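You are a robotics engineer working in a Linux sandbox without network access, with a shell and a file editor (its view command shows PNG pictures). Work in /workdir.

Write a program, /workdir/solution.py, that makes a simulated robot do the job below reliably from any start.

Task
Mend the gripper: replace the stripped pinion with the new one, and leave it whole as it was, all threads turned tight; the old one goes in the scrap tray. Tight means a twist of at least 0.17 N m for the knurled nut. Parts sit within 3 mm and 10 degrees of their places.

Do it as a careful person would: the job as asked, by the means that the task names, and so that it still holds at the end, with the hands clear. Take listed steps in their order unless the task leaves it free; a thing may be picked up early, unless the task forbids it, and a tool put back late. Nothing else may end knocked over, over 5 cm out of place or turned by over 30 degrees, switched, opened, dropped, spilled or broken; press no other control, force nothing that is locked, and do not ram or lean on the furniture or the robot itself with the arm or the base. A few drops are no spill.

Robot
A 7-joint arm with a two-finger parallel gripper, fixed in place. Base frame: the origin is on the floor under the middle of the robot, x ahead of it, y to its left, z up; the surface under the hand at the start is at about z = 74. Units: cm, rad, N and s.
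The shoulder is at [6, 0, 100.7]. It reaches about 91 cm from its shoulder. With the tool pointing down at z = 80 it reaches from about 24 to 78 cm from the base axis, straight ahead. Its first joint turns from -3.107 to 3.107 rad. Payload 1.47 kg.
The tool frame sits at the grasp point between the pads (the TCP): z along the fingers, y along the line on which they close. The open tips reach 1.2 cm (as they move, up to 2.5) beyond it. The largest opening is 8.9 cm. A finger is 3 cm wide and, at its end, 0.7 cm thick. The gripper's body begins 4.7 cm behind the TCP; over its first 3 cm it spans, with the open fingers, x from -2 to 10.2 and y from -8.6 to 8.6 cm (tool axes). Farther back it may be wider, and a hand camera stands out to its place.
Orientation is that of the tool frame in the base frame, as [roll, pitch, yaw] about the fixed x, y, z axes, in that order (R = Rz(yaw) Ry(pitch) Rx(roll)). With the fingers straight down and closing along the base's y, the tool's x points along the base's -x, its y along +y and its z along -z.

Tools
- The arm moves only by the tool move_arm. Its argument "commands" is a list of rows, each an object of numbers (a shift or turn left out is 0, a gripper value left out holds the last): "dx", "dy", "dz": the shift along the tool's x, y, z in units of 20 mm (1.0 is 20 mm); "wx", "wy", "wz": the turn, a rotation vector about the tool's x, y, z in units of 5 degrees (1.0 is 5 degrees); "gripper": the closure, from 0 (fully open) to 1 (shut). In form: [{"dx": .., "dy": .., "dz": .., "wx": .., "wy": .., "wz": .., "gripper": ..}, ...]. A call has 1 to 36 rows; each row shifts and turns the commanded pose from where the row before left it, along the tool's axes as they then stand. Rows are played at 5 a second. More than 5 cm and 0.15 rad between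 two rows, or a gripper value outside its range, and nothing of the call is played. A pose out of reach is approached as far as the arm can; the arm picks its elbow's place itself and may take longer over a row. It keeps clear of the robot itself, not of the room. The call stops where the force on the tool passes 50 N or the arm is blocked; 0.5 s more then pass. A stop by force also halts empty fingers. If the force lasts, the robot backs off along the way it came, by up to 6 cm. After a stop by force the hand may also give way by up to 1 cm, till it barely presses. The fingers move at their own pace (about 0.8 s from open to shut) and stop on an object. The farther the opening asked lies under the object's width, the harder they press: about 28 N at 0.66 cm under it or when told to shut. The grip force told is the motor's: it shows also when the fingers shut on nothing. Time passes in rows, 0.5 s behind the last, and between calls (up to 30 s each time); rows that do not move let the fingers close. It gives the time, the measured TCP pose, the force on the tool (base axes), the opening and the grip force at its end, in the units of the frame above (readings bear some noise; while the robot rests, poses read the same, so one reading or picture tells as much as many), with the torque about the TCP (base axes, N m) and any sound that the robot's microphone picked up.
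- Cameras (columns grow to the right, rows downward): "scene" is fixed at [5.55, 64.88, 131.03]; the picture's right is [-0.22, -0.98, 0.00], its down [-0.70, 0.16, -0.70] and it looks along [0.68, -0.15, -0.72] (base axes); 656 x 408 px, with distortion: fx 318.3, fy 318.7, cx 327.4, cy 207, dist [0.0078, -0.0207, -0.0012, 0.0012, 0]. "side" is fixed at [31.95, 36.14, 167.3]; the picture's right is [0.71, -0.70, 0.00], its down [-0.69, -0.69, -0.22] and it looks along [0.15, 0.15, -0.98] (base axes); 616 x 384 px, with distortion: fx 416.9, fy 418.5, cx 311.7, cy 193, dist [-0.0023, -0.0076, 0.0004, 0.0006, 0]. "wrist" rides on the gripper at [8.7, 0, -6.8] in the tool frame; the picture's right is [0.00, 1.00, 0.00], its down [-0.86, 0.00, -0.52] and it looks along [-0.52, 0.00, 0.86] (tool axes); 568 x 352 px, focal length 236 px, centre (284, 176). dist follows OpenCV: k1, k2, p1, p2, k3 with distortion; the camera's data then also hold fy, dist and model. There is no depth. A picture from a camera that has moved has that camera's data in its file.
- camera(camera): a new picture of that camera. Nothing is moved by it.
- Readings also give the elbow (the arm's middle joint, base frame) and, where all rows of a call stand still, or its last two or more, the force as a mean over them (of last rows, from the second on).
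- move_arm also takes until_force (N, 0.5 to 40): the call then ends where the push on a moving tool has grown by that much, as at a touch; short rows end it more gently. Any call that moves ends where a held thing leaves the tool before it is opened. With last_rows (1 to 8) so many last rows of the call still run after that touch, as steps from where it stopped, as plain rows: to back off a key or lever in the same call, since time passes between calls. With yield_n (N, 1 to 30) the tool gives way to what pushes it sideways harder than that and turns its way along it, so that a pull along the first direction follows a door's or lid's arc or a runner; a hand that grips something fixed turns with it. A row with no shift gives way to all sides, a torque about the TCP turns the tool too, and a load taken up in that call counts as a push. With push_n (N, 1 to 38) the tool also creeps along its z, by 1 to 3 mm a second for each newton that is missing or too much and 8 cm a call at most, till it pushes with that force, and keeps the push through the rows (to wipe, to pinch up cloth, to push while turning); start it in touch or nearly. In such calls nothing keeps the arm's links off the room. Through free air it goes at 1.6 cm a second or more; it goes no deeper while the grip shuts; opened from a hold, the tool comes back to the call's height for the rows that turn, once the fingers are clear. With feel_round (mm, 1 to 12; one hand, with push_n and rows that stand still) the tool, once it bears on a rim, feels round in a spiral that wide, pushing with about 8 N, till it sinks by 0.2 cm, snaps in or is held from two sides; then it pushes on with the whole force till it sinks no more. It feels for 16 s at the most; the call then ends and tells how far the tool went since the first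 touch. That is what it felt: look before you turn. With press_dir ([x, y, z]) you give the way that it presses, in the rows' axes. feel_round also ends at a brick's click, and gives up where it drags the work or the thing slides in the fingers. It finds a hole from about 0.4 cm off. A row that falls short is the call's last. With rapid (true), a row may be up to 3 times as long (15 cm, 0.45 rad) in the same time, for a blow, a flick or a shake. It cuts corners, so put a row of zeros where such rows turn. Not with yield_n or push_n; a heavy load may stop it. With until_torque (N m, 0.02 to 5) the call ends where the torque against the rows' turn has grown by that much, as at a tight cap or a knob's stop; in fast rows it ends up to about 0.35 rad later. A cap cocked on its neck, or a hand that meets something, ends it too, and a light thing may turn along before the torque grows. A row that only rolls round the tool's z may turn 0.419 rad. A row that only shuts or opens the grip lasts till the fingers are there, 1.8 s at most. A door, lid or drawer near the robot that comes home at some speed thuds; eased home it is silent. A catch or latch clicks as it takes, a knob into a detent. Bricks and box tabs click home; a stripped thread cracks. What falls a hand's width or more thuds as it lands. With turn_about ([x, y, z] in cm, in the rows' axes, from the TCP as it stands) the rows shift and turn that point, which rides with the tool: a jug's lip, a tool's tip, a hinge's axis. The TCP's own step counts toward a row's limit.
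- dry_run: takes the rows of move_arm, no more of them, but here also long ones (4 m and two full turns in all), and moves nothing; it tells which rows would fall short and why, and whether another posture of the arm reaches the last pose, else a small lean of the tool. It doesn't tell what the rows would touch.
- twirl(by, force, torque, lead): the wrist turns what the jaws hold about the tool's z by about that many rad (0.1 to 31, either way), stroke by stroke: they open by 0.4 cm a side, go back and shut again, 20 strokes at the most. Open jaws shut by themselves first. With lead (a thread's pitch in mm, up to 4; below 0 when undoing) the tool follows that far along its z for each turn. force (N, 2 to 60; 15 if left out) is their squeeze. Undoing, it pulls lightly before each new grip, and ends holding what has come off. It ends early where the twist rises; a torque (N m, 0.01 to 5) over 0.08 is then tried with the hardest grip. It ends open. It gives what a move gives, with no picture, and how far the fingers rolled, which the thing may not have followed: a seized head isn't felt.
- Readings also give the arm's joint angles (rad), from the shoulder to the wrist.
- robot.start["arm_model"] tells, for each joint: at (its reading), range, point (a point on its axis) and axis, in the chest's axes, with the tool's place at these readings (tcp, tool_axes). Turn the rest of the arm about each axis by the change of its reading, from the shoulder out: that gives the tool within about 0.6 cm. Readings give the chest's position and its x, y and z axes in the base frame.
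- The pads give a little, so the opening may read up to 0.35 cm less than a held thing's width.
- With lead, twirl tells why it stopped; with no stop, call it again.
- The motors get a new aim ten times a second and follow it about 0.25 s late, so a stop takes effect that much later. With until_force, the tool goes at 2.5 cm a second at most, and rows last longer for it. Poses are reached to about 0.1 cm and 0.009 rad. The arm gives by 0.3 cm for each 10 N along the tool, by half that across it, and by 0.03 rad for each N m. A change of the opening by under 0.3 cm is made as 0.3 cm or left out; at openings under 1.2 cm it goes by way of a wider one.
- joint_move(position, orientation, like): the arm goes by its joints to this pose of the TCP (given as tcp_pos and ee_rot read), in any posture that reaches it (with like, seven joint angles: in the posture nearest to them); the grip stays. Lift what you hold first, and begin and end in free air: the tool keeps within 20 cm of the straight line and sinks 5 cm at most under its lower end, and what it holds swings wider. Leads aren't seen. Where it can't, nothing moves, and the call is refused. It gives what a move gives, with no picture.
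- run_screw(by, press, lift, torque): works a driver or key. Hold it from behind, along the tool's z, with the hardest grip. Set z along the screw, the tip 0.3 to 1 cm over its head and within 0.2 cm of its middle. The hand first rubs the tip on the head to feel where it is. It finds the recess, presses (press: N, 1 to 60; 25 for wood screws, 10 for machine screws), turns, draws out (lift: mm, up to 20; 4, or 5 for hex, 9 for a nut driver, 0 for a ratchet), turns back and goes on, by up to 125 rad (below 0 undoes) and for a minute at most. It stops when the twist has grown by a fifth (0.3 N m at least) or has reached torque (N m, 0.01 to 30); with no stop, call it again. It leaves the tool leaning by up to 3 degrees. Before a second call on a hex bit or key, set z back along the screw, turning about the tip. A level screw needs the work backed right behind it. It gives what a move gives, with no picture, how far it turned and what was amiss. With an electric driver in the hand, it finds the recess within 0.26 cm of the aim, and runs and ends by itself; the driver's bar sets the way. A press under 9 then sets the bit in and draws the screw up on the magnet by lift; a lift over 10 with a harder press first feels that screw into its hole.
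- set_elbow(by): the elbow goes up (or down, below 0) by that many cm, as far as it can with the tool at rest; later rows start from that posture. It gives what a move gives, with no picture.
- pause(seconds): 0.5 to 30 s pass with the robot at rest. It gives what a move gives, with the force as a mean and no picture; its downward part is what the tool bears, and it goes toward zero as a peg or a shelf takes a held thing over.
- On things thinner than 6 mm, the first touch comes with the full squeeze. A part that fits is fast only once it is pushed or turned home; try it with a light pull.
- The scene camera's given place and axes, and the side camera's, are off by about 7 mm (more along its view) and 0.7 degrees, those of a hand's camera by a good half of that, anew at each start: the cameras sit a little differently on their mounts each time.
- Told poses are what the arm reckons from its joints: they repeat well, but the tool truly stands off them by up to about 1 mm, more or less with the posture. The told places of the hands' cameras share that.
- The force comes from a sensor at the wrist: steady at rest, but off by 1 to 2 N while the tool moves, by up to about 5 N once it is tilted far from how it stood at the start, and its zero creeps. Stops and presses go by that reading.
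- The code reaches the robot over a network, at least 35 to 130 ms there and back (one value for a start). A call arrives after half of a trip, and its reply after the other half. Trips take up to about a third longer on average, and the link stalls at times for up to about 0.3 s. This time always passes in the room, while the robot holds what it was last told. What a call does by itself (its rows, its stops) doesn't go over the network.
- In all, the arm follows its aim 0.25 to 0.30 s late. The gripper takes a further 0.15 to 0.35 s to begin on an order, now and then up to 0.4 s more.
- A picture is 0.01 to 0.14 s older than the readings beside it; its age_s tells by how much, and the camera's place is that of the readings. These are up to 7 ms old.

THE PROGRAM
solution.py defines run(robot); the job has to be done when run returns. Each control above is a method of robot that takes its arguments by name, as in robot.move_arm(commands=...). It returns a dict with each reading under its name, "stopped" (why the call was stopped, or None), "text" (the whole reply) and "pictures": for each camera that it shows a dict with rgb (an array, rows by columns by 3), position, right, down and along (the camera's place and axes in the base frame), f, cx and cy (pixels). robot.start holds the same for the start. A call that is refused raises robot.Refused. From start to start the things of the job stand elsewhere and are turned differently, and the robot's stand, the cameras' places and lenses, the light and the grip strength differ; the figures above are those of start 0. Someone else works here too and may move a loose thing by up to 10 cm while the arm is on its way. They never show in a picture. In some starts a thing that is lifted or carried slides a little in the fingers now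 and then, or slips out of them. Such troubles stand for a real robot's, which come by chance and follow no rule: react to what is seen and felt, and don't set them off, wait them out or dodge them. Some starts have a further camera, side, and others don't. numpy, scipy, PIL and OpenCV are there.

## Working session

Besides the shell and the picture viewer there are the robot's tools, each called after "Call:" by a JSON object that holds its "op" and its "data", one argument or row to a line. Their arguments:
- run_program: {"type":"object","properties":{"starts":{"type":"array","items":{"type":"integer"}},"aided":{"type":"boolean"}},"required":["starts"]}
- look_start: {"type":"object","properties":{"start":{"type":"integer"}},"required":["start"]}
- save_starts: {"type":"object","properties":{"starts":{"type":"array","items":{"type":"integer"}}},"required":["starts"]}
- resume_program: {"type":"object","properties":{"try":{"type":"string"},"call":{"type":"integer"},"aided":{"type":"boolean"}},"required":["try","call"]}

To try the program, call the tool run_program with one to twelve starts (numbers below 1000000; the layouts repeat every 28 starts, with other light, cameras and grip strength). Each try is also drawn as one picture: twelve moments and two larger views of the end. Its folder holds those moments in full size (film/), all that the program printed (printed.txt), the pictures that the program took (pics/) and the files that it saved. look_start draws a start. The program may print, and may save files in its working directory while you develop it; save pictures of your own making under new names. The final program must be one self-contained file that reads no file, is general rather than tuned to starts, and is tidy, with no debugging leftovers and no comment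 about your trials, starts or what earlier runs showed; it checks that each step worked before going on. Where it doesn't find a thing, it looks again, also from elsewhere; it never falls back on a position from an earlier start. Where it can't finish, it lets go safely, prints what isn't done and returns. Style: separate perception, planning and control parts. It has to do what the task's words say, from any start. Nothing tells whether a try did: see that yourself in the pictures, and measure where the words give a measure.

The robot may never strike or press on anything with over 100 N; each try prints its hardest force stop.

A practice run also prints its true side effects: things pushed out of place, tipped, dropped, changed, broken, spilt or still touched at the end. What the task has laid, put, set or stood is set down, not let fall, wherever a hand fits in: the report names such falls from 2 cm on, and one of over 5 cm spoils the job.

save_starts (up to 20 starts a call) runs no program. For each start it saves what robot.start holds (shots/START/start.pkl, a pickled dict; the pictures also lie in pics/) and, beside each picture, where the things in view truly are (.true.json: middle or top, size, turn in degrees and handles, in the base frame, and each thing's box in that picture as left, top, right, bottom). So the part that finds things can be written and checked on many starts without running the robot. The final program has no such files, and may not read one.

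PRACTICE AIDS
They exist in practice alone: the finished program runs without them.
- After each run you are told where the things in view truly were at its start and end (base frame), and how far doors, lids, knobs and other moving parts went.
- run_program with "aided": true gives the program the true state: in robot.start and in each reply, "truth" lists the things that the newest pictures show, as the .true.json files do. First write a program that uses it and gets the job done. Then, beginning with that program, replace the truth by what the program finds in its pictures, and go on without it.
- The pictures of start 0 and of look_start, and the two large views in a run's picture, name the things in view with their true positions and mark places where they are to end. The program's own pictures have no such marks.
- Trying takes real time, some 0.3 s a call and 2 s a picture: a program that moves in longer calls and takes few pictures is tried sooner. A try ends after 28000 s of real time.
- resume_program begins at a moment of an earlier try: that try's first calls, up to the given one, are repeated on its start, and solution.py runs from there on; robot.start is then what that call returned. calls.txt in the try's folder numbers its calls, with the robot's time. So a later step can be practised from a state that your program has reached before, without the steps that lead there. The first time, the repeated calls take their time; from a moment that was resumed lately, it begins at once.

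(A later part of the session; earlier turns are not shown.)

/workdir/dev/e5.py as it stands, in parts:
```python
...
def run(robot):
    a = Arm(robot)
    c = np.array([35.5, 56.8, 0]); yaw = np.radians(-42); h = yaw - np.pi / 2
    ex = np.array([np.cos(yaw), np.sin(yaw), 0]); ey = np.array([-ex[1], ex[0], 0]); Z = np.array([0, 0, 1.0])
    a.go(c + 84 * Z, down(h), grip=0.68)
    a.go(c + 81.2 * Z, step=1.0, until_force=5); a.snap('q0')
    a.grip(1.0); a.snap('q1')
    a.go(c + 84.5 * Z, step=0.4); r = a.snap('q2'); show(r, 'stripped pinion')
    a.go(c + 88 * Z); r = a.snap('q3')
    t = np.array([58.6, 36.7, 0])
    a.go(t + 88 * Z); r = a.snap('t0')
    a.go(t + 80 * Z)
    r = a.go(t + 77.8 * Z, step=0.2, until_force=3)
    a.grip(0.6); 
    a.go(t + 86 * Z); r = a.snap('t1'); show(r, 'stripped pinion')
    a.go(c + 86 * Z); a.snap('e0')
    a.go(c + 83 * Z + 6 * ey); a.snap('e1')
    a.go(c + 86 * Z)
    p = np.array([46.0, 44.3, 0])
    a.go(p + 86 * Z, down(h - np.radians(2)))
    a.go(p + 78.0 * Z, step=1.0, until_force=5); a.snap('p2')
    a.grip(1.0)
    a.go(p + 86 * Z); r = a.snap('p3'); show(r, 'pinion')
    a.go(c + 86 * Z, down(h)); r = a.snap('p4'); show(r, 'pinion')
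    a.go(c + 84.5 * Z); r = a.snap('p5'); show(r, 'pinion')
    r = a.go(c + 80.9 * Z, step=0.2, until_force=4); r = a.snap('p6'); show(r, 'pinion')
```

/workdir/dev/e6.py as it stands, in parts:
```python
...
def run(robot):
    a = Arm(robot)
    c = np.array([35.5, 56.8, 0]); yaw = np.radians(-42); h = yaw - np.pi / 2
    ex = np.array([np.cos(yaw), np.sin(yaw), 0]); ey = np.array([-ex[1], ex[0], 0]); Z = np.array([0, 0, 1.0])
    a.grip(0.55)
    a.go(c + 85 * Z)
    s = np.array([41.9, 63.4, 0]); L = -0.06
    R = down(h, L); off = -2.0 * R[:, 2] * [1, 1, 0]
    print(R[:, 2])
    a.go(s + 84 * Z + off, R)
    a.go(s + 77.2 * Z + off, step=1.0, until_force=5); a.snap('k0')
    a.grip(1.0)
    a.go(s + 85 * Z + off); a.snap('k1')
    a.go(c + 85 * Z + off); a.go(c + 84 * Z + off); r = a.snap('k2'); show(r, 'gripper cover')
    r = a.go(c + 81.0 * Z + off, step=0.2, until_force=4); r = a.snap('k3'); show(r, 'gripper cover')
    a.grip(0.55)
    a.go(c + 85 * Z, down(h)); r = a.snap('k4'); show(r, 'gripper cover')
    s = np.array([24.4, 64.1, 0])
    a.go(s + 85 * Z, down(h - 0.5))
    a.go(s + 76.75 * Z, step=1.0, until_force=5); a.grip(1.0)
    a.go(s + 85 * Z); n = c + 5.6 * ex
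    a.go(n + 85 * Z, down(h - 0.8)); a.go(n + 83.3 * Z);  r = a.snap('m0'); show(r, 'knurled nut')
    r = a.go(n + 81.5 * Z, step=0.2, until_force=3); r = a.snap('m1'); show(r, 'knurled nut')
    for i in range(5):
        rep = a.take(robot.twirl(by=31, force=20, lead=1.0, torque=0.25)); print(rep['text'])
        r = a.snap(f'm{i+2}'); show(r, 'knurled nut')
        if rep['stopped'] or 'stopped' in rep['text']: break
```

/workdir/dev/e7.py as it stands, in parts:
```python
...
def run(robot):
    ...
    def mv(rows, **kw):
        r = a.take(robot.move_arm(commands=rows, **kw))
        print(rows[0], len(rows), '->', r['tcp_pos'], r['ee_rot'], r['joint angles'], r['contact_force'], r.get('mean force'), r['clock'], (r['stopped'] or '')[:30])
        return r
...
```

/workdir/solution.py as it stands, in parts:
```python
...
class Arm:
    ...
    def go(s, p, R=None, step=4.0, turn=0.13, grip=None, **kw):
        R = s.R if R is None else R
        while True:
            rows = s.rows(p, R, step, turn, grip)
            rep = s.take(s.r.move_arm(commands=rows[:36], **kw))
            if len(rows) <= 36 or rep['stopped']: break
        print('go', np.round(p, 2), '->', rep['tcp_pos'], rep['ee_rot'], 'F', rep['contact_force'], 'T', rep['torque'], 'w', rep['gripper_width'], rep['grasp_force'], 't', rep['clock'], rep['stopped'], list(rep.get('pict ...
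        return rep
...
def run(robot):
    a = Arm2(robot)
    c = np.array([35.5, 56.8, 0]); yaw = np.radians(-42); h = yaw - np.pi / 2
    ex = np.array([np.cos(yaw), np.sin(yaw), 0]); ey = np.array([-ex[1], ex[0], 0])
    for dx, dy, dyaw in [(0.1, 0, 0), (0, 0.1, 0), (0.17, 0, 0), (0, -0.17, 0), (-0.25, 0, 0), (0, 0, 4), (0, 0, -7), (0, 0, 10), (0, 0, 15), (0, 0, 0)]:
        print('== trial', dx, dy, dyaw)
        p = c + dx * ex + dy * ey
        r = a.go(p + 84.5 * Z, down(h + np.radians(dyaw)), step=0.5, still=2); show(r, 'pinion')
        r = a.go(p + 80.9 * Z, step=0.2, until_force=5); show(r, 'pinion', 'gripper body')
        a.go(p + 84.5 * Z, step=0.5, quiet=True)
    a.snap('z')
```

```bash
cd /workdir; cat > dev/ctl_a.py <<'EOF'
import pickle
import numpy as np, cv2
from scipy.spatial.transform import Rotation

UP = np.array([0.0, 0.0, 1.0])
def wrap(a, period=2 * np.pi): return (a + period / 2) % period - period / 2
def along(a): return np.array([np.cos(a), np.sin(a), 0.0])
def spin(v): return Rotation.from_rotvec(v).as_matrix()
def tool_axes(heading, tilt=(0, 0, 0)):
    c, s = np.cos(heading), np.sin(heading)
    return spin(tilt) @ np.array([[c, s, 0], [s, -c, 0], [0, 0, -1.0]])
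def at(p, z): return np.array([p[0], p[1], z], float)

class Arm:
    def __init__(self, robot):
        self.robot = robot
        self.shoulder = np.array(robot.start['chest position']) + np.array(robot.start['arm_model']['point'][0])
        self.shots = []
        self.read(robot.start); self.adopt()
    def read(self, reply):
        self.reply = reply
        self.pos = np.array(reply['tcp_pos'], float)
        self.axes = Rotation.from_euler('xyz', reply['ee_rot']).as_matrix()
        self.width = reply['gripper_width']
        return reply
    def azimuth(self, p): return np.arctan2(p[1] - self.shoulder[1], p[0] - self.shoulder[0])
    def adopt(self):
        z = self.axes[:, 2]
        axis = np.cross(-UP, z); n = np.linalg.norm(axis)
        self.tilt = axis * (np.arcsin(min(n, 1)) / n if n > 1e-9 else 0)
        x = spin(-self.tilt) @ self.axes[:, 0]
        self.heading = self.unwound(np.arctan2(x[1], x[0]), self.pos, self.reply['joint angles'][6])
        self.aim = self.pos.copy()
    def unwound(self, heading, p, roll=0.0):
        az = self.azimuth(p)
        return az - roll - wrap(az - roll - heading)
    def stretch(self, p, tilt):
        z = spin(tilt) @ -UP
        w = p - 24.68 * z - self.shoulder
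        side = w - (w @ z) * z
        return np.linalg.norm(w - 7.6 * side / np.linalg.norm(side))
    def tilt_for(self, p, limit=63.8):
        axis = np.cross(-UP, along(self.azimuth(p)))
        for a in np.arange(0, 0.9, 0.02):
            if self.stretch(p, a * axis) <= limit: break
        return a * axis
    def rows(self, p, heading, tilt, step):
        n = int(np.ceil(max(np.linalg.norm(p - self.aim) / step, (abs(heading - self.heading) + np.linalg.norm(tilt - self.tilt)) / 0.14, 1)))
        way = [(self.aim + (p - self.aim) * t, tool_axes(self.heading + (heading - self.heading) * t, self.tilt + (tilt - self.tilt) * t)) for t in np.linspace(0, 1, n + 1)]
        rows = []
        for (p0, R0), (p1, R1) in zip(way, way[1:]):
            v = [*(R0.T @ (p1 - p0) / 2), *(Rotation.from_matrix(R0.T @ R1).as_rotvec(degrees=True) / 5)]
            rows.append(dict(zip(('dx', 'dy', 'dz', 'wx', 'wy', 'wz'), map(float, v))))
        return rows
    def go(self, p, heading=None, tilt=None, step=3.0, opening=None, still=1, **kw):
        p = np.array(p, float)
        heading = self.heading if heading is None else self.unwound(heading, p)
        tilt = self.tilt_for(p) if tilt is None else np.array(tilt, float)
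        rows = self.rows(p, heading, tilt, step) + [{'dx': 0.0}] * still
        if opening is not None: rows[0]['gripper'] = float(np.clip(1 - opening / 8.9, 0, 1))
        start = self.aim
        for i in range(0, len(rows), 36):
            r = self.read(self.robot.move_arm(commands=rows[i:i + 36], **kw))
            if r['stopped'] or 'short' in r['text']: break
        self.heading, self.tilt, self.aim = heading, tilt, p
        if r['stopped'] and 'until_force' in kw:
            d = p - start; self.aim = start + d * np.clip((self.pos - start) @ d / (d @ d), 0, 1)
        elif r['stopped'] or 'short' in r['text']:
            print('!!', r['text'].split('\n')[-1]); self.adopt()
        print(f"go {np.round(p,2)} err {np.round(self.pos-p,2)} tilt {np.linalg.norm(tilt):.2f} q3 {r['joint angles'][2]} q7 {r['joint angles'][6]} F {r['contact_force']} w {self.width} t {r['clock']} {(r['stopped'] or '')[:70]}", [k for k in r if 'sound' in k or 'hear' in k])
        return r
    def settle(self, p):
        for _ in range(3):
            e = (p - self.pos) * [1, 1, 0]
            if np.linalg.norm(e) < 0.04: break
            R = tool_axes(self.heading, self.tilt)
            rows = [dict(zip(('dx', 'dy', 'dz'), map(float, R.T @ d / 2))) for d in (0.4 * UP + e, -0.4 * UP, 0 * UP, 0 * UP)]
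            self.read(self.robot.move_arm(commands=rows))
            print('  settle', np.round(e, 2), '->', np.round(p - self.pos, 2))
        self.aim = at(p, self.aim[2])
    def grip(self, opening):
        r = self.read(self.robot.move_arm(commands=[{'gripper': float(np.clip(1 - opening / 8.9, 0, 1))}]))
        print('grip', opening, self.width, r['grasp_force'], r['contact_force'])
    def look(self, tag):
        r = self.robot.camera(camera='wrist')
        pic = dict(r['pictures']['wrist'], tcp=self.pos.copy(), R=self.axes.copy(), truth=r.get('truth'), width=self.width, tag=tag, q=self.reply['joint angles'])
        self.shots.append(pic)
        return r
EOF
cat > dev/job_a.py <<'EOF'
def T(r, name): return [t for t in r['truth'] if t['name'] == name and 'centre' in t]
class Job:
    def __init__(s, robot):
        s.robot = robot; s.a = Arm(robot); s.known = {}; s.note(robot.start)
    def note(s, r):
        for n in set(t['name'] for t in r['truth']):
            L = [t for t in r['truth'] if t['name'] == n]
            new = [t for t in L if 'centre' in t] or [dict(t, centre=t['top']) for t in L if 'top' in t]
            if n in s.known and n in ('pinion', 'scrap tray', 'gripper body') and np.linalg.norm(np.subtract(new[0]['centre'], s.known[n][0]['centre'])[:2]) > 0.5 and s.a.reply['grasp_force'] < 5:
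                print('MOVED', n, s.known[n][0]['centre'], new[0]['centre'])
            s.known[n] = new
    def look(s, tag):
        r = s.a.look(tag); s.note(r); return r
    def nearest(s, name, p):
        return min(s.known[name], key=lambda t: np.linalg.norm(np.subtract(t['centre'], p)[:2]))
    def inhand(s, name, tag):
        s.look(tag); a = s.a
        t = s.nearest(name, a.pos); rel = a.axes.T @ (np.array(t['centre']) - a.pos)
        print('   INHAND', tag, rel.round(2), 'yaw', round(wrap(t['yaw'] - np.degrees(a.heading), 360), 1), 'tilt', t['tilt'], 'w', a.width, t['centre'])
        if a.width < 1.0: 
            s.look('lost'); print('LOST', name, tag, s.known[name]); raise RuntimeError('lost')
        return t
    def spot(s, radius, taken):
        best = None
        for u in np.arange(-22, 22, 1.0):
            for v in np.arange(-22, 12, 1.0):
                p = s.c + u * s.ex + v * s.ey
                r = np.linalg.norm((p - s.a.shoulder)[:2])
                if not 40 < r < 67: continue
                if np.hypot(max(abs(u) - 8, 0), max(abs(v + 2.1) - 7.1, 0)) < radius + 2: continue
                if any(np.linalg.norm((p - q)[:2]) < rr + radius + 1.5 for q, rr in taken): continue
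                ok = True
                for ang in np.arange(0, 6.28, 0.4):
                    for rr in (radius * .5, radius + 0.5):
                        ok = ok and s.green(at(p + rr * along(ang), 74))
                if ok and (best is None or np.hypot(u, v) < best[0]): best = (np.hypot(u, v), p)
        print('spot', best)
        taken.append((best[1], radius)); return best[1]
    def green(s, p):
        for pic in s.a.shots[:6]:
            d = p - pic['position']; z = d @ pic['along']
            u, v = int(pic['cx'] + pic['f'] * (d @ pic['right']) / z), int(pic['cy'] + pic['f'] * (d @ pic['down']) / z)
            if z > 0 and 0 <= u < 568 and 0 <= v < 352:
                r, g, b = pic['rgb'][v, u].astype(float)
                if g > 1.08 * r and g > 1.02 * b and g > 50 and b > 0.6 * g: return True
        return False
    def setdown(s, name, p, z, heading, opening):
        a = s.a
        a.go(at(p, 85), heading); s.inhand(name, name + ' carried')
        a.go(at(p, z + 1)); a.go(at(p, z - 0.6), step=0.2, until_force=3, still=0)
        s.inhand(name, name + ' down')
        a.grip(opening); a.go(at(p, 83)); s.look(name + ' parked')
    def pick(s, name, p, z, heading, opening):
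        a = s.a
        for i in range(3):
            a.go(at(p, 85), heading, opening=opening); s.look(name + ' above')
            t = s.nearest(name, p)
            if np.linalg.norm(np.subtract(t['centre'], p)[:2]) < 1: break
            print('MOVED', name, p, t['centre']); p = np.array(t['centre'])
        p = np.array(t['centre'])
        tilt = a.tilt_for(at(p, z + 2))
        a.go(at(p, 81), tilt=tilt); s.look(name + ' near')
        p = p - 1.8 * tool_axes(a.heading, tilt)[:, 2] * [1, 1, 0]
        a.go(at(p, z), step=0.5, until_force=6, tilt=tilt); a.grip(0); s.inhand(name, name + ' gripped')
        a.go(at(p, z + 2), step=1, tilt=tilt); s.inhand(name, name + ' lifted')
        a.go(at(p, 85))
        return tilt
    def insert(s, name, p, z0, z1, period, tilt):
        a = s.a
        a.go(at(p, 85), s.back, tilt=tilt); t = s.inhand(name, name + ' over')
        d = np.radians(wrap(s.yaw - t['yaw'], period)) if period else 0
        off = (np.array(t['centre']) - a.pos) * [1, 1, 0]
        a.go(at(p - off, z0), a.heading + d, tilt=tilt, step=1); a.settle(p - off); t = s.inhand(name, name + ' aligned')
        a.go(at(p - off, z1 - 0.5), step=0.2, until_force=4, still=0, tilt=tilt); t = s.inhand(name, name + ' pushed')
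        if a.pos[2] > z1 + 0.3:
            print('STUCK', name, a.pos[2] - z1)
            r = a.read(s.robot.move_arm(commands=[{'dx': 0.0}] * 10, push_n=6, feel_round=3)); print(r['text']); a.adopt()
            s.inhand(name, name + ' felt')
            if a.pos[2] > z1 + 0.3: raise RuntimeError('stuck')
    def twirl(s, **kw):
        a = s.a
        for i in range(6):
            r = a.read(s.robot.twirl(**kw)); a.adopt()
            print('twirl', r['tcp_pos'], r['ee_rot'], r['joint angles'], r['gripper_width'], r['fingers rolled'], r['strokes'], r['stopped'], r['clock'])
            if r['stopped']: return
        raise RuntimeError('twirl')
    def run(s):
        a = s.a
        cov = s.known['gripper cover'][0]; s.c = c = np.array(cov['centre']); s.yaw = cov['yaw']; y = np.radians(s.yaw)
        s.ex, s.ey = along(y), along(y + np.pi / 2); s.back = y + np.pi / 2; az = a.azimuth(c)
        a.go(at(c - 8 * along(az), 99), az - 1.8); s.look('survey')
        a.go(at(c - 8 * along(az), 99), az + 1.8); s.look('survey')
        for h, z in ((2.0, 92), (0, 92), (-2.0, 92), (-2.0, 85), (-0.7, 85), (0.7, 85), (2.0, 85)):
            a.go(at(c, z), az + h, still=2); s.look('calib')
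        a.go(at(c, 84), s.back, opening=0); a.grip(0)
        a.go(at(c, 82), step=0.2, until_force=3, still=0); print('TOUCH', a.pos)
        a.go(at(c, 85), opening=4.0)
        taken = [(np.array(s.known['pinion'][0]['centre']), 3), (np.array(s.known['scrap tray'][0]['centre']), 7.5)]
        cspot = s.spot(7.4, taken); nspots = []
        for side in (1, -1):
            n = c + side * 5.6 * s.ex
            a.go(at(n, 85), s.back, opening=4.0); s.look('nut on')
            a.go(at(n, 83.2)); a.settle(n); a.go(at(n, 81.45), step=0.5, until_force=6)
            s.twirl(by=-31, force=20, lead=-1.0)
            s.inhand('knurled nut', 'nut off')
            a.go(at(n, 85), step=1); s.inhand('knurled nut', 'nut lifted')
            nspots.append(s.spot(2.5, taken))
            s.setdown('knurled nut', nspots[-1], 76.75, a.azimuth(nspots[-1]) + 1.5, 4.0)
            a.go(at(nspots[-1], 85))
        a.go(at(c, 85), s.back, opening=4.4); s.look('cover on'); a.go(at(c, 83.2)); a.settle(c)
        a.go(at(c, 81.4), step=0.5, until_force=6); a.grip(0); s.inhand('gripper cover', 'cover gripped on')
        a.go(at(c, 85), step=0.5); s.inhand('gripper cover', 'cover off')
        s.setdown('gripper cover', cspot, 77.1, s.back, 4.4); a.go(at(cspot, 85))
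        a.go(at(c, 85), s.back, opening=3.2); s.look('old on'); a.go(at(c, 83.2)); a.settle(c)
        a.go(at(c, 81.0), step=0.5, until_force=6); a.grip(0); s.inhand('stripped pinion', 'old gripped')
        a.go(at(c, 85), step=0.5); s.inhand('stripped pinion', 'old off')
        p = np.array(s.known['scrap tray'][0]['centre'])
        a.go(at(p, 85), a.azimuth(p) + 2.3); s.look('tray above')
        p = np.array(s.known['scrap tray'][0]['centre'])
        s.setdown('stripped pinion', p, 78.2, a.azimuth(p) + 2.3, 3.2); a.go(at(p, 85))
        p = np.array(s.known['pinion'][0]['centre'])
        tilt = s.pick('pinion', p, 77.8, a.azimuth(p) + 2.5, 3.4)
        if np.linalg.norm(tilt) > 0.01:
            q = s.spot(2.5, taken); dh = a.azimuth(q) - a.azimuth(p)
            t2 = spin(dh * UP) @ tilt
            a.go(at(q, 85), a.heading + dh, tilt=t2); a.go(at(q, 77), tilt=t2, step=0.3, until_force=3, still=0); a.grip(3.4); a.go(at(q, 85))
            s.pick('pinion', q, 77.8, a.azimuth(q) + 1.5, 3.4)
        s.insert('pinion', c, 83.3, 81.0, 30, (0, 0, 0)); a.grip(3.2); a.go(at(c, 85)); s.look('new on')
        s.pick('gripper cover', cspot, 77.1, s.back, 4.4)
        s.insert('gripper cover', c, 83.9, 81.4, 180, (0, 0, 0)); a.grip(4.4); a.go(at(c, 85)); s.look('cover back')
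        for side, p in zip((1, -1), nspots):
            n = c + side * 5.6 * s.ex
            s.pick('knurled nut', p, 76.75, a.azimuth(p) + 1.5, 4.0)
            s.insert('knurled nut', n, 83.3, 82.05, 0, (0, 0, 0))
            s.twirl(by=31, force=20, lead=1.0, torque=0.25)
            a.go(at(n, 85)); s.look('nut back')
        a.go(at(c, 90), s.back, opening=8.9); s.look('final')
def run(robot):
    j = Job(robot)
    try: j.run()
    except RuntimeError as e:
        print('FAILED', e)
        j.a.go(at(j.a.pos, 92), opening=8.9); j.look('fail')
    finally: pickle.dump(j.a.shots, open('shots.pkl', 'wb'))
EOF
cat dev/ctl_a.py dev/job_a.py > solution.py; df -h /workdir
```

```text
Filesystem      Size  Used Avail Use% Mounted on
/dev/vda        252G  1.6G   80G   2% /
```

Call:
{"op": "run_program", "data": {
  "starts": [1,2],
  "aided": true
}}

```text
start 1: the program ran to its end; ended at 503 s after 111 calls; force stops 0; side effects: none; picture: runs/011_start1/film.png
truly, at the start (base frame, cm): gripper body middle [29.4, 60.5, 77.0], turned -20.0 degrees; pinion middle [54.2, 31.3, 75.5], turned -119.0 degrees; gripper cover middle [30.2, 62.5, 79.2], turned -20.0 degrees; knurled nut middle [24.9, 64.4, 79.4], turned -20.0 degrees; knurled nut middle [35.4, 60.5, 79.4], turned -20.0 degrees; stripped pinion middle [30.2, 62.5, 78.7], turned -20.0 degrees; scrap tray top [53.5, 52.7, 74.4], turned -154.0 degrees
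truly, at the end (base frame, cm): gripper body middle [29.4, 60.5, 77.0], turned -20.0 degrees; pinion middle [45.5, 33.6, 75.5], turned -114.0 degrees; gripper cover middle [12.2, 65.8, 75.1], turned -21.0 degrees; knurled nut middle [25.4, 49.3, 74.7], turned 63.0 degrees; knurled nut middle [41.8, 56.1, 74.7], turned 52.0 degrees; stripped pinion middle [53.5, 52.9, 75.9], turned 89.0 degrees; scrap tray top [53.5, 52.7, 74.4], turned -154.0 degrees; coil spring middle [75.7, 25.9, 76.7], turned -45.0 degrees; scrap tray middle [53.5, 52.7, 75.4], turned -154.0 degrees; coil spring middle [79.1, 22.5, 76.7], turned -45.0 degrees; blue carriage middle [73.4, 14.0, 75.2], turned -57.0 degrees; pink marker middle [82.7, 18.8, 80.8], turned -45.0 degrees; peg board middle [79.3, 22.3, 75.7], turned -45.0 degrees; gripper leaflet middle [67.6, 71.6, 87.3], turned -57.0 degrees
45 t 472.2  []
go [12.26 65.84 85.  ] err [0.03 0.   0.04] tilt 0.00 q3 0.312 q7 0.372 F [-0.2, -0.2, -0.3] w 4.45 t 473.3  []
go [30.2 62.5 85. ] err [0.08 0.03 0.01] tilt 0.00 q3 0.279 q7 0.084 F [-0.5, -0.6, -0.4] w 3.23 t 475.5  []
go [30.2 62.5 83.2] err [ 0.01 -0.03  0.02] tilt 0.00 q3 0.276 q7 0.089 F [-0.6, 0.0, -0.3] w 3.23 t 476.6  []
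go [30.2 62.5 81. ] err [ 0.    0.02 -0.03] tilt 0.00 q3 0.271 q7 0.093 F [-0.3, -0.3, -0.2] w 3.23 t 478.4  []
grip 0 1.6 27.6 [-0.4, -0.4, 0.2]
   INHAND old gripped [-0.02  0.01  2.29] yaw -90.0 tilt 0 w 1.6 [30.2, 62.5, 78.7]
go [30.2 62.5 85. ] err [0.04 0.01 0.02] tilt 0.00 q3 0.279 q7 0.084 F [-0.5, -0.2, -0.3] w 1.6 t 482.2  []
   INHAND old off [-0.03 -0.03  2.32] yaw -90.0 tilt 0 w 1.6 [30.2, 62.5, 82.7]
go [53.5 52.7 85. ] err [0.05 0.08 0.04] tilt 0.02 q3 0.531 q7 -2.138 F [-0.4, -0.1, 0.0] w 1.6 t 485.9  []
go [53.5 52.7 85. ] err [ 0.04  0.03 -0.02] tilt 0.02 q3 0.531 q7 -2.136 F [-0.2, -0.1, -0.4] w 1.6 t 487.0  []
   INHAND stripped pinion carried [0.08 0.04 2.28] yaw -90.8 tilt 1 w 1.6 [53.5, 52.8, 82.7]
go [53.5 52.7 79.2] err [0.08 0.09 0.  ] tilt 0.00 q3 0.511 q7 -2.136 F [-0.5, -0.3, -0.1] w 1.6 t 488.2  []
go [53.5 52.7 77.6] err [0.07 0.14 0.61] tilt 0.00 q3 0.508 q7 -2.135 F [-0.2, 0.2, 0.3] w 1.6 t 490.3 stopped in row 8: the force on the tool changed by as much as was aske []
   INHAND stripped pinion down [0.07 0.06 2.31] yaw -90.8 tilt 0 w 1.6 [53.5, 52.9, 75.9]
grip 3.2 3.19 0.1 [-0.5, 0.2, -0.2]
go [53.5 52.7 83. ] err [0.06 0.09 0.06] tilt 0.00 q3 0.517 q7 -2.149 F [-0.3, -0.3, 0.0] w 3.19 t 492.8  []
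go [53.5 52.7 85. ] err [ 0.06  0.06 -0.02] tilt 0.02 q3 0.522 q7 -2.143 F [-0.4, -0.2, -0.4] w 3.19 t 494.0  []
go [54.2 31.3 85. ] err [ 0.11  0.12 -0.04] tilt 0.00 q3 0.599 q7 -2.258 F [-0.5, -0.2, 0.0] w 3.5 t 496.4  []
go [54.2 31.3 81. ] err [ 0.09  0.13 -0.01] tilt 0.00 q3 0.567 q7 -2.231 F [-0.5, 0.0, -0.1] w 3.5 t 497.7  []
MOVED pinion [54.2, 31.3, 75.5] [45.5, 33.6, 75.5]
go [54.2 31.3 77.8] err [ 0.13  0.09 -0.1 ] tilt 0.00 q3 0.538 q7 -2.208 F [-0.5, -0.3, -0.1] w 3.5 t 499.9  []
grip 0 0.0 22.5 [-0.7, -0.1, -0.4]
   INHAND pinion gripped [8.96 1.67 2.18] yaw 69.8 tilt 0 w 0.0 [45.5, 33.6, 75.5]
LOST pinion pinion gripped [{'name': 'pinion', 'centre': [45.5, 33.6, 75.5], 'size': [3.4, 3.4, 3.0], 'yaw': -114.0, 'tilt': 0, 'foot_top_z': [74.0, 77.0]}]
FAILED lost
go [54.33 31.38 92.  ] err [ 0.08  0.16 -0.02] tilt 0.00 q3 0.648 q7 -2.304 F [-0.8, -0.1, -0.4] w 8.85 t 503.3  []

start 2: the program ran to its end; ended at 925 s after 205 calls; force stops 0; side effects: none; picture: runs/011_start2/film.png
truly, at the start (base frame, cm): gripper body middle [37.4, 57.1, 77.0], turned -24.0 degrees; pinion middle [65.0, 43.2, 75.5], turned -53.0 degrees; gripper cover middle [38.2, 59.1, 79.2], turned -24.0 degrees; knurled nut middle [33.1, 61.3, 79.4], turned -24.0 degrees; knurled nut middle [43.3, 56.8, 79.4], turned -24.0 degrees; stripped pinion middle [38.2, 59.1, 78.7], turned -24.0 degrees; scrap tray top [48.3, 34.0, 74.4], turned 164.0 degrees; scrap tray middle [48.3, 34.0, 75.4], turned 164.0 degrees
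truly, at the end (base frame, cm): gripper body middle [37.3, 57.1, 77.0], turned -24.0 degrees; pinion middle [38.2, 59.0, 78.7], turned -114.0 degrees; gripper cover middle [38.1, 59.1, 79.2], turned -24.0 degrees; knurled nut middle [33.1, 61.3, 79.4], turned -54.0 degrees; knurled nut middle [43.3, 56.8, 79.4], turned -55.0 degrees; stripped pinion middle [48.3, 34.0, 75.9], turned 79.0 degrees; scrap tray top [48.3, 34.0, 74.4], turned 164.0 degrees; yellow plug middle [21.6, 75.1, 74.7], turned -45.0 degrees; scrap tray middle [48.3, 34.0, 75.4], turned 164.0 degrees; yellow air line middle [12.2, 69.5, 74.3]; yellow plug middle [17.8, 78.9, 74.6], turned -45.0 degrees; gripper leaflet middle [74.2, 65.7, 87.3], turned -42.0 degrees; blue plug middle [13.4, 82.5, 74.6], turned -45.0 degrees; blue air line middle [4.1, 76.9, 74.3]; blue plug middle [9.6, 86.3, 74.6], turned -45.0 degrees
1  0.02  1.96] yaw -90.2 tilt 0 w 2.42 [32.5, 46.3, 74.8]
go [32.5  46.3  78.75] err [-0.04 -0.03  0.  ] tilt 0.00 q3 0.56 q7 -1.223 F [0.6, 0.5, -0.6] w 2.42 t 750.2  []
   INHAND knurled nut lifted [-0.02  0.04  2.05] yaw -90.2 tilt 0 w 2.42 [32.5, 46.3, 76.7]
go [32.5 46.3 85. ] err [-0.01 -0.04  0.04] tilt 0.00 q3 0.628 q7 -1.286 F [0.6, 0.3, -0.7] w 2.42 t 751.6  []
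go [33.08 61.38 85.  ] err [-0.12 -0.01 -0.07] tilt 0.00 q3 0.305 q7 0.122 F [0.7, 0.2, -0.6] w 2.42 t 754.5  []
   INHAND knurled nut over [-0.09 -0.04  2.03] yaw -90.0 tilt 0 w 2.42 [32.9, 61.3, 82.9]
go [33.14 61.45 83.3 ] err [-0.01 -0.04 -0.05] tilt 0.00 q3 0.302 q7 0.126 F [0.8, 0.4, -0.5] w 2.42 t 755.7  []
  settle [ 0.01  0.04 -0.  ] -> [-0.03 -0.02 -4.1 ]
   INHAND knurled nut aligned [-0.09 -0.03  2.  ] yaw -90.0 tilt 0 w 2.42 [33.1, 61.4, 81.3]
go [33.14 61.45 81.55] err [0.01 0.   1.2 ] tilt 0.00 q3 0.3 q7 0.127 F [0.6, 0.0, 0.1] w 2.42 t 758.9 stopped in row 6: the force on the tool changed by as much as was aske []
   INHAND knurled nut pushed [-0.06 -0.02  2.05] yaw -90.0 tilt 0 w 2.42 [33.1, 61.4, 80.7]
STUCK knurled nut 0.7000000000000028
clock: 761.8
tcp_pos: [33.13, 61.32, 82.05]
ee_rot: [-3.141, 0.0, 1.15]
contact_force: [1.1, 0.8, 0.3]
mean force: [0.36, -1.66, 3.71]
torque: [-0.1, 0.07, 0.04]
gripper_width: 2.42
grasp_force: 28.0
joint angles: [0.967, 0.88, 0.298, 1.197, -0.257, 1.101, 0.129]
elbow: [19.3, 22.09, 115.48]
joints allow a turn about the tool's z of: [3.316, -3.491]
the tool went since the first touch: [0.0, -0.14, -0.7]
chest position: [0.0, 0.01, 100.71]
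chest axes: [[1.0, 0.0, 0.0], [0.0, 1.0, 0.0], [0.0, 0.0, 1.0]]
stopped in row 10: it sank and bears again, or is held from two sides; the commanded pose is now the measured one
   INHAND knurled nut felt [-0.03 -0.02  2.05] yaw -90.9 tilt 0 w 2.42 [33.1, 61.3, 80.0]
twirl [33.1, 61.24, 81.87] [-3.142, 0.011, -1.829] [1.307, 0.857, -0.239, 1.23, 0.208, 1.066, 2.878] 3.6 18.675 7 None 825.1
twirl [33.11, 61.25, 81.7] [-3.131, 0.014, -1.833] [1.314, 0.859, -0.244, 1.234, 0.204, 1.058, 2.889] 3.6 15.708 6 None 886.6
twirl [33.09, 61.22, 81.68] [-3.136, -0.017, 0.37] [1.054, 0.848, 0.159, 1.239, -0.147, 1.049, 0.862] 3.64 3.578 4 the twist at the wrist rose to the torque asked for 921.6
go [33.08 61.38 85.  ] err [-0.05  0.01  0.06] tilt 0.00 q3 0.166 q7 0.853 F [0.7, 0.5, -0.3] w 3.64 t 922.8  []
go [38.2 59.1 90. ] err [-0.01 -0.05 -0.02] tilt 0.00 q3 0.298 q7 0.028 F [0.5, 0.1, -0.3] w 8.86 t 924.8  []
```

```bash
cd /workdir; ls runs; cut -c1-170 runs/011_start1/printed.txt
```

```text
003_start0
004_start0
005_start0
006_start0
007_start0
008_start0
009_start0
010_start0
011_start1
011_start2
go [27.31 55.04 99.  ] err [ 0.05 -0.03  0.  ] tilt 0.00 q3 -0.065 q7 1.785 F [-0.2, -0.2, 0.0] w 8.89 t 6.2  []
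go [27.31 55.04 99.  ] err [ 0.01 -0.06  0.02] tilt 0.00 q3 0.433 q7 -1.686 F [0.0, -0.1, 0.1] w 8.89 t 12.3  []
go [30.2 62.5 92. ] err [ 0.03 -0.07  0.06] tilt 0.00 q3 0.414 q7 -1.859 F [0.1, 0.0, 0.1] w 8.89 t 14.1  []
go [30.2 62.5 92. ] err [ 0.05 -0.03  0.02] tilt 0.00 q3 0.099 q7 0.033 F [-0.2, 0.2, -0.1] w 8.89 t 18.2  []
go [30.2 62.5 92. ] err [ 0.05 -0.03  0.06] tilt 0.00 q3 -0.269 q7 1.915 F [-0.2, 0.0, 0.1] w 8.89 t 22.3  []
go [30.2 62.5 85. ] err [-0.01 -0.04  0.08] tilt 0.00 q3 -0.255 q7 1.902 F [0.1, 0.0, 0.0] w 8.89 t 23.9  []
go [30.2 62.5 85. ] err [ 0.01 -0.05  0.05] tilt 0.00 q3 -0.007 q7 0.696 F [0.2, 0.1, 0.2] w 8.89 t 27.0  []
go [30.2 62.5 85. ] err [ 0.1  -0.05  0.06] tilt 0.00 q3 0.215 q7 -0.609 F [-0.1, 0.1, 0.0] w 8.89 t 30.2  []
go [30.2 62.5 85. ] err [ 0.12 -0.02  0.07] tilt 0.00 q3 0.452 q7 -1.819 F [0.0, 0.2, 0.1] w 8.89 t 33.3  []
go [30.2 62.5 84. ] err [ 0.12  0.   -0.04] tilt 0.00 q3 0.117 q7 0.026 F [-0.1, -0.2, 0.3] w 0.0 t 37.2  []
grip 0 0.0 21.1 [-0.2, 0.2, 0.0]
go [30.2 62.5 82. ] err [0.07 0.02 0.64] tilt 0.00 q3 0.117 q7 0.026 F [-0.1, -0.2, 0.5] w 0.0 t 40.5 stopped in row 10: the force on the tool changed by as much as was a
TOUCH [30.27 62.52 82.64]
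go [30.2 62.5 85. ] err [ 0.08 -0.01  0.08] tilt 0.00 q3 0.12 q7 0.026 F [0.0, 0.1, 0.1] w 3.99 t 41.5  []
spot (np.float64(18.24828759089466), array([12.2594724 , 65.83728472, 79.2       ]))
go [35.46 60.58 85.  ] err [ 0.12 -0.05  0.01] tilt 0.00 q3 0.115 q7 -0.061 F [0.0, 0.1, 0.1] w 3.99 t 42.8  []
go [35.46 60.58 83.2 ] err [ 0.09 -0.05  0.03] tilt 0.00 q3 0.113 q7 -0.058 F [0.0, 0.2, -0.1] w 3.99 t 43.8  []
  settle [-0.09  0.05 -0.  ] -> [-0.04 -0.02 -3.97]
  settle [-0.04 -0.02 -0.  ] -> [ 0.1  -0.01 -4.05]
  settle [ 0.1  -0.01 -0.  ] -> [-0.03  0.   -3.99]
go [35.46 60.58 81.45] err [ 0.02 -0.    0.02] tilt 0.00 q3 0.115 q7 -0.056 F [-0.2, 0.3, 0.1] w 3.99 t 49.6  []
twirl [35.48, 60.52, 81.74] [-3.14, 0.014, -2.105] [0.71, 0.983, 0.693, 1.183, -0.62, 1.164, -2.772] 3.61 -15.533 6 None 115.9
twirl [35.46, 60.45, 82.17] [3.126, 0.017, -2.098] [0.682, 0.981, 0.726, 1.196, -0.628, 1.164, -2.779] 3.61 -15.708 6 None 190.8
twirl [35.54, 60.4, 82.85] [3.119, 0.01, -2.096] [0.681, 0.979, 0.735, 1.18, -0.621, 1.189, -2.789] 2.39 -9.425 4 it has come off its thread and is still held 236.9
   INHAND nut off [-0.04  0.03  2.35] yaw -91.9 tilt 3 w 2.39 [35.5, 60.5, 80.5]
go [35.46 60.58 85.  ] err [-0.09 -0.01  0.02] tilt 0.00 q3 0.731 q7 -2.789 F [-0.1, -0.2, -0.2] w 2.39 t 238.4  []
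   INHAND nut lifted [-0.03 -0.01  2.32] yaw -91.9 tilt 2 w 2.39 [35.4, 60.6, 82.7]
spot (np.float64(13.152946437965905), array([41.73196378, 56.1743529 , 79.2       ]))
go [41.73 56.17 85.  ] err [-0.01  0.03  0.05] tilt 0.00 q3 0.454 q7 -1.318 F [-0.4, -0.2, -0.2] w 2.39 t 242.0  []
   INHAND knurled nut carried [ 0.02 -0.01  2.35] yaw -91.5 tilt 2 w 2.39 [41.7, 56.2, 82.7]
go [41.73 56.17 77.75] err [-0.04 -0.06  0.01] tilt 0.00 q3 0.428 q7 -1.297 F [-0.2, 0.1, -0.4] w 2.39 t 243.4  []
go [41.73 56.17 76.15] err [0.02 0.01 0.91] tilt 0.00 q3 0.424 q7 -1.297 F [-0.3, -0.1, 0.9] w 2.39 t 245.2 stopped in row 6: the force on the tool changed by as much as 
   INHAND knurled nut down [-0.03  0.05  2.26] yaw -91.5 tilt 2 w 2.39 [41.8, 56.2, 74.8]
grip 4.0 3.99 0.1 [0.0, 0.0, 0.1]
go [41.73 56.17 83.  ] err [-0.02  0.05  0.03] tilt 0.00 q3 0.449 q7 -1.312 F [-0.1, 0.1, 0.3] w 3.99 t 247.7  []
go [41.73 56.17 85.  ] err [-0.05  0.04  0.05] tilt 0.00 q3 0.456 q7 -1.318 F [-0.6, -0.1, 0.0] w 3.99 t 248.7  []
go [24.94 64.42 85.  ] err [-0.08 -0.02 -0.08] tilt 0.00 q3 0.255 q7 0.166 F [-0.4, 0.0, 0.2] w 3.99 t 251.6  []
go [24.94 64.42 83.2 ] err [-0.1  -0.01 -0.04] tilt 0.00 q3 0.253 q7 0.168 F [-0.2, 0.0, 0.0] w 3.99 t 252.6  []
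  settle [ 0.1   0.01 -0.  ] -> [-0.05 -0.02 -3.98]
  settle [-0.05 -0.02 -0.  ] -> [-0.02  0.03 -3.98]
go [24.94 64.42 81.45] err [ 0.01 -0.02 -0.04] tilt 0.00 q3 0.25 q7 0.169 F [-0.2, 0.0, 0.4] w 3.99 t 257.0  []
twirl [24.98, 64.44, 81.68] [-3.14, -0.005, -1.911] [0.862, 1.012, 0.744, 1.155, -0.663, 1.21, -2.786] 3.57 -15.708 6 None 322.6
twirl [24.99, 64.45, 81.96] [-3.131, 0.009, -1.904] [0.86, 0.995, 0.735, 1.178, -0.661, 1.19, -2.786] 3.57 -15.708 6 None 396.7
twirl [24.92, 64.41, 82.58] [-3.14, 0.008, -1.904] [0.85, 0.988, 0.749, 1.18, -0.656, 1.199, -2.789] 2.39 -9.425 4 it has come off its thread and is still held 441.9
   INHAND nut off [0.03 0.02 2.08] yaw -91.9 tilt 1 w 2.39 [24.9, 64.4, 80.5]
go [24.94 64.42 85.  ] err [ 0.03 -0.02  0.02] tilt 0.00 q3 0.757 q7 -2.805 F [-0.5, -0.3, -0.9] w 2.39 t 443.4  []
   INHAND nut lifted [0.03 0.06 2.02] yaw -91.9 tilt 1 w 2.39 [24.9, 64.4, 83.0]
spot (np.float64(14.0), array([25.41171799, 49.34430331, 79.2       ]))
go [25.41 49.34 85.  ] err [ 0.07 -0.02  0.03] tilt 0.00 q3 0.607 q7 -1.302 F [-0.4, -0.3, -0.7] w 2.39 t 447.0  []
   INHAND knurled nut carried [-0.02 -0.02  2.03] yaw -92.5 tilt 1 w 2.39 [25.5, 49.3, 83.0]
go [25.41 49.34 77.75] err [ 0.03  0.02 -0.02] tilt 0.00 q3 0.534 q7 -1.225 F [-0.3, -0.2, -0.7] w 2.39 t 448.4  []
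go [25.41 49.34 76.15] err [ 0.02 -0.    0.62] tilt 0.00 q3 0.522 q7 -1.215 F [-0.5, -0.2, 0.2] w 2.39 t 450.4 stopped in row 7: the force on the tool changed by as much 
   INHAND knurled nut down [ 0.01 -0.06  1.97] yaw -91.5 tilt 1 w 2.39 [25.4, 49.3, 74.8]
grip 4.0 3.95 0.0 [-0.5, -0.5, -0.3]
go [25.41 49.34 83.  ] err [ 0.04 -0.    0.01] tilt 0.00 q3 0.597 q7 -1.278 F [-0.5, -0.4, -0.3] w 3.95 t 453.2  []
go [25.41 49.34 85.  ] err [ 0.05  0.01 -0.01] tilt 0.00 q3 0.616 q7 -1.297 F [-0.4, -0.4, -0.6] w 3.95 t 454.3  []
go [30.2 62.5 85. ] err [ 0.09 -0.01 -0.06] tilt 0.00 q3 0.276 q7 0.082 F [-0.6, -0.3, -0.2] w 4.37 t 457.3  []
go [30.2 62.5 83.2] err [ 0.01 -0.02  0.01] tilt 0.00 q3 0.272 q7 0.086 F [-0.4, -0.3, -0.1] w 4.37 t 458.4  []
go [30.2 62.5 81.4] err [0.04 0.   0.03] tilt 0.00 q3 0.269 q7 0.089 F [-0.2, -0.2, -0.3] w 4.37 t 460.0  []
grip 0 2.81 27.5 [-0.2, 0.0, -0.2]
   INHAND cover gripped on [-0.01 -0.03  2.25] yaw -90.0 tilt 0 w 2.81 [30.2, 62.5, 79.2]
go [30.2 62.5 85. ] err [0.05 0.06 0.02] tilt 0.00 q3 0.278 q7 0.082 F [-0.4, -0.3, -1.2] w 2.81 t 464.4  []
   INHAND cover off [-0.07 -0.02  2.22] yaw -90.0 tilt 0 w 2.81 [30.2, 62.5, 82.8]
go [12.26 65.84 85.  ] err [ 0.02 -0.04  0.08] tilt 0.00 q3 0.311 q7 0.372 F [-0.4, -0.4, -1.3] w 2.81 t 466.7  []
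   INHAND gripper cover carried [-0.02 -0.07  2.28] yaw -90.0 tilt 0 w 2.81 [12.2, 65.8, 82.8]
go [12.26 65.84 78.1 ] err [ 0.02 -0.03  0.01] tilt 0.00 q3 0.291 q7 0.387 F [-0.4, -0.4, -1.4] w 2.81 t 468.1  []
go [12.26 65.84 76.5 ] err [ 0.01 -0.01  0.99] tilt 0.00 q3 0.29 q7 0.387 F [0.1, -0.6, 0.4] w 2.81 t 469.8 stopped in row 5: the force on the tool changed by as much as 
   INHAND gripper cover down [-0.05 -0.04  2.19] yaw -90.0 tilt 0 w 2.81 [12.2, 65.8, 75.3]
grip 4.4 4.45 0.0 [-0.6, -0.2, -0.1]
go [12.26 65.84 83.  ] err [ 0.03 -0.04  0.02] tilt 0.00 q3 0.307 q7 0.377 F [-0.2, -0.2, -0.1] w 4.45 t 472.2  []
go [12.26 65.84 85.  ] err [0.03 0.   0.04] tilt 0.00 q3 0.312 q7 0.372 F [-0.2, -0.2, -0.3] w 4.45 t 473.3  []
go [30.2 62.5 85. ] err [0.08 0.03 0.01] tilt 0.00 q3 0.279 q7 0.084 F [-0.5, -0.6, -0.4] w 3.23 t 475.5  []
go [30.2 62.5 83.2] err [ 0.01 -0.03  0.02] tilt 0.00 q3 0.276 q7 0.089 F [-0.6, 0.0, -0.3] w 3.23 t 476.6  []
go [30.2 62.5 81. ] err [ 0.    0.02 -0.03] tilt 0.00 q3 0.271 q7 0.093 F [-0.3, -0.3, -0.2] w 3.23 t 478.4  []
grip 0 1.6 27.6 [-0.4, -0.4, 0.2]
   INHAND old gripped [-0.02  0.01  2.29] yaw -90.0 tilt 0 w 1.6 [30.2, 62.5, 78.7]
go [30.2 62.5 85. ] err [0.04 0.01 0.02] tilt 0.00 q3 0.279 q7 0.084 F [-0.5, -0.2, -0.3] w 1.6 t 482.2  []
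   INHAND old off [-0.03 -0.03  2.32] yaw -90.0 tilt 0 w 1.6 [30.2, 62.5, 82.7]
go [53.5 52.7 85. ] err [0.05 0.08 0.04] tilt 0.02 q3 0.531 q7 -2.138 F [-0.4, -0.1, 0.0] w 1.6 t 485.9  []
go [53.5 52.7 85. ] err [ 0.04  0.03 -0.02] tilt 0.02 q3 0.531 q7 -2.136 F [-0.2, -0.1, -0.4] w 1.6 t 487.0  []
   INHAND stripped pinion carried [0.08 0.04 2.28] yaw -90.8 tilt 1 w 1.6 [53.5, 52.8, 82.7]
go [53.5 52.7 79.2] err [0.08 0.09 0.  ] tilt 0.00 q3 0.511 q7 -2.136 F [-0.5, -0.3, -0.1] w 1.6 t 488.2  []
go [53.5 52.7 77.6] err [0.07 0.14 0.61] tilt 0.00 q3 0.508 q7 -2.135 F [-0.2, 0.2, 0.3] w 1.6 t 490.3 stopped in row 8: the force on the tool changed by as much as was a
   INHAND stripped pinion down [0.07 0.06 2.31] yaw -90.8 tilt 0 w 1.6 [53.5, 52.9, 75.9]
grip 3.2 3.19 0.1 [-0.5, 0.2, -0.2]
go [53.5 52.7 83. ] err [0.06 0.09 0.06] tilt 0.00 q3 0.517 q7 -2.149 F [-0.3, -0.3, 0.0] w 3.19 t 492.8  []
go [53.5 52.7 85. ] err [ 0.06  0.06 -0.02] tilt 0.02 q3 0.522 q7 -2.143 F [-0.4, -0.2, -0.4] w 3.19 t 494.0  []
go [54.2 31.3 85. ] err [ 0.11  0.12 -0.04] tilt 0.00 q3 0.599 q7 -2.258 F [-0.5, -0.2, 0.0] w 3.5 t 496.4  []
go [54.2 31.3 81. ] err [ 0.09  0.13 -0.01] tilt 0.00 q3 0.567 q7 -2.231 F [-0.5, 0.0, -0.1] w 3.5 t 497.7  []
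MOVED pinion [54.2, 31.3, 75.5] [45.5, 33.6, 75.5]
go [54.2 31.3 77.8] err [ 0.13  0.09 -0.1 ] tilt 0.00 q3 0.538 q7 -2.208 F [-0.5, -0.3, -0.1] w 3.5 t 499.9  []
grip 0 0.0 22.5 [-0.7, -0.1, -0.4]
   INHAND pinion gripped [8.96 1.67 2.18] yaw 69.8 tilt 0 w 0.0 [45.5, 33.6, 75.5]
LOST pinion pinion gripped [{'name': 'pinion', 'centre': [45.5, 33.6, 75.5], 'size': [3.4, 3.4, 3.0], 'yaw': -114.0, 'tilt': 0, 'foot_top_z': [74.0, 77.0]}]
FAILED lost
go [54.33 31.38 92.  ] err [ 0.08  0.16 -0.02] tilt 0.00 q3 0.648 q7 -2.304 F [-0.8, -0.1, -0.4] w 8.85 t 503.3  []
```

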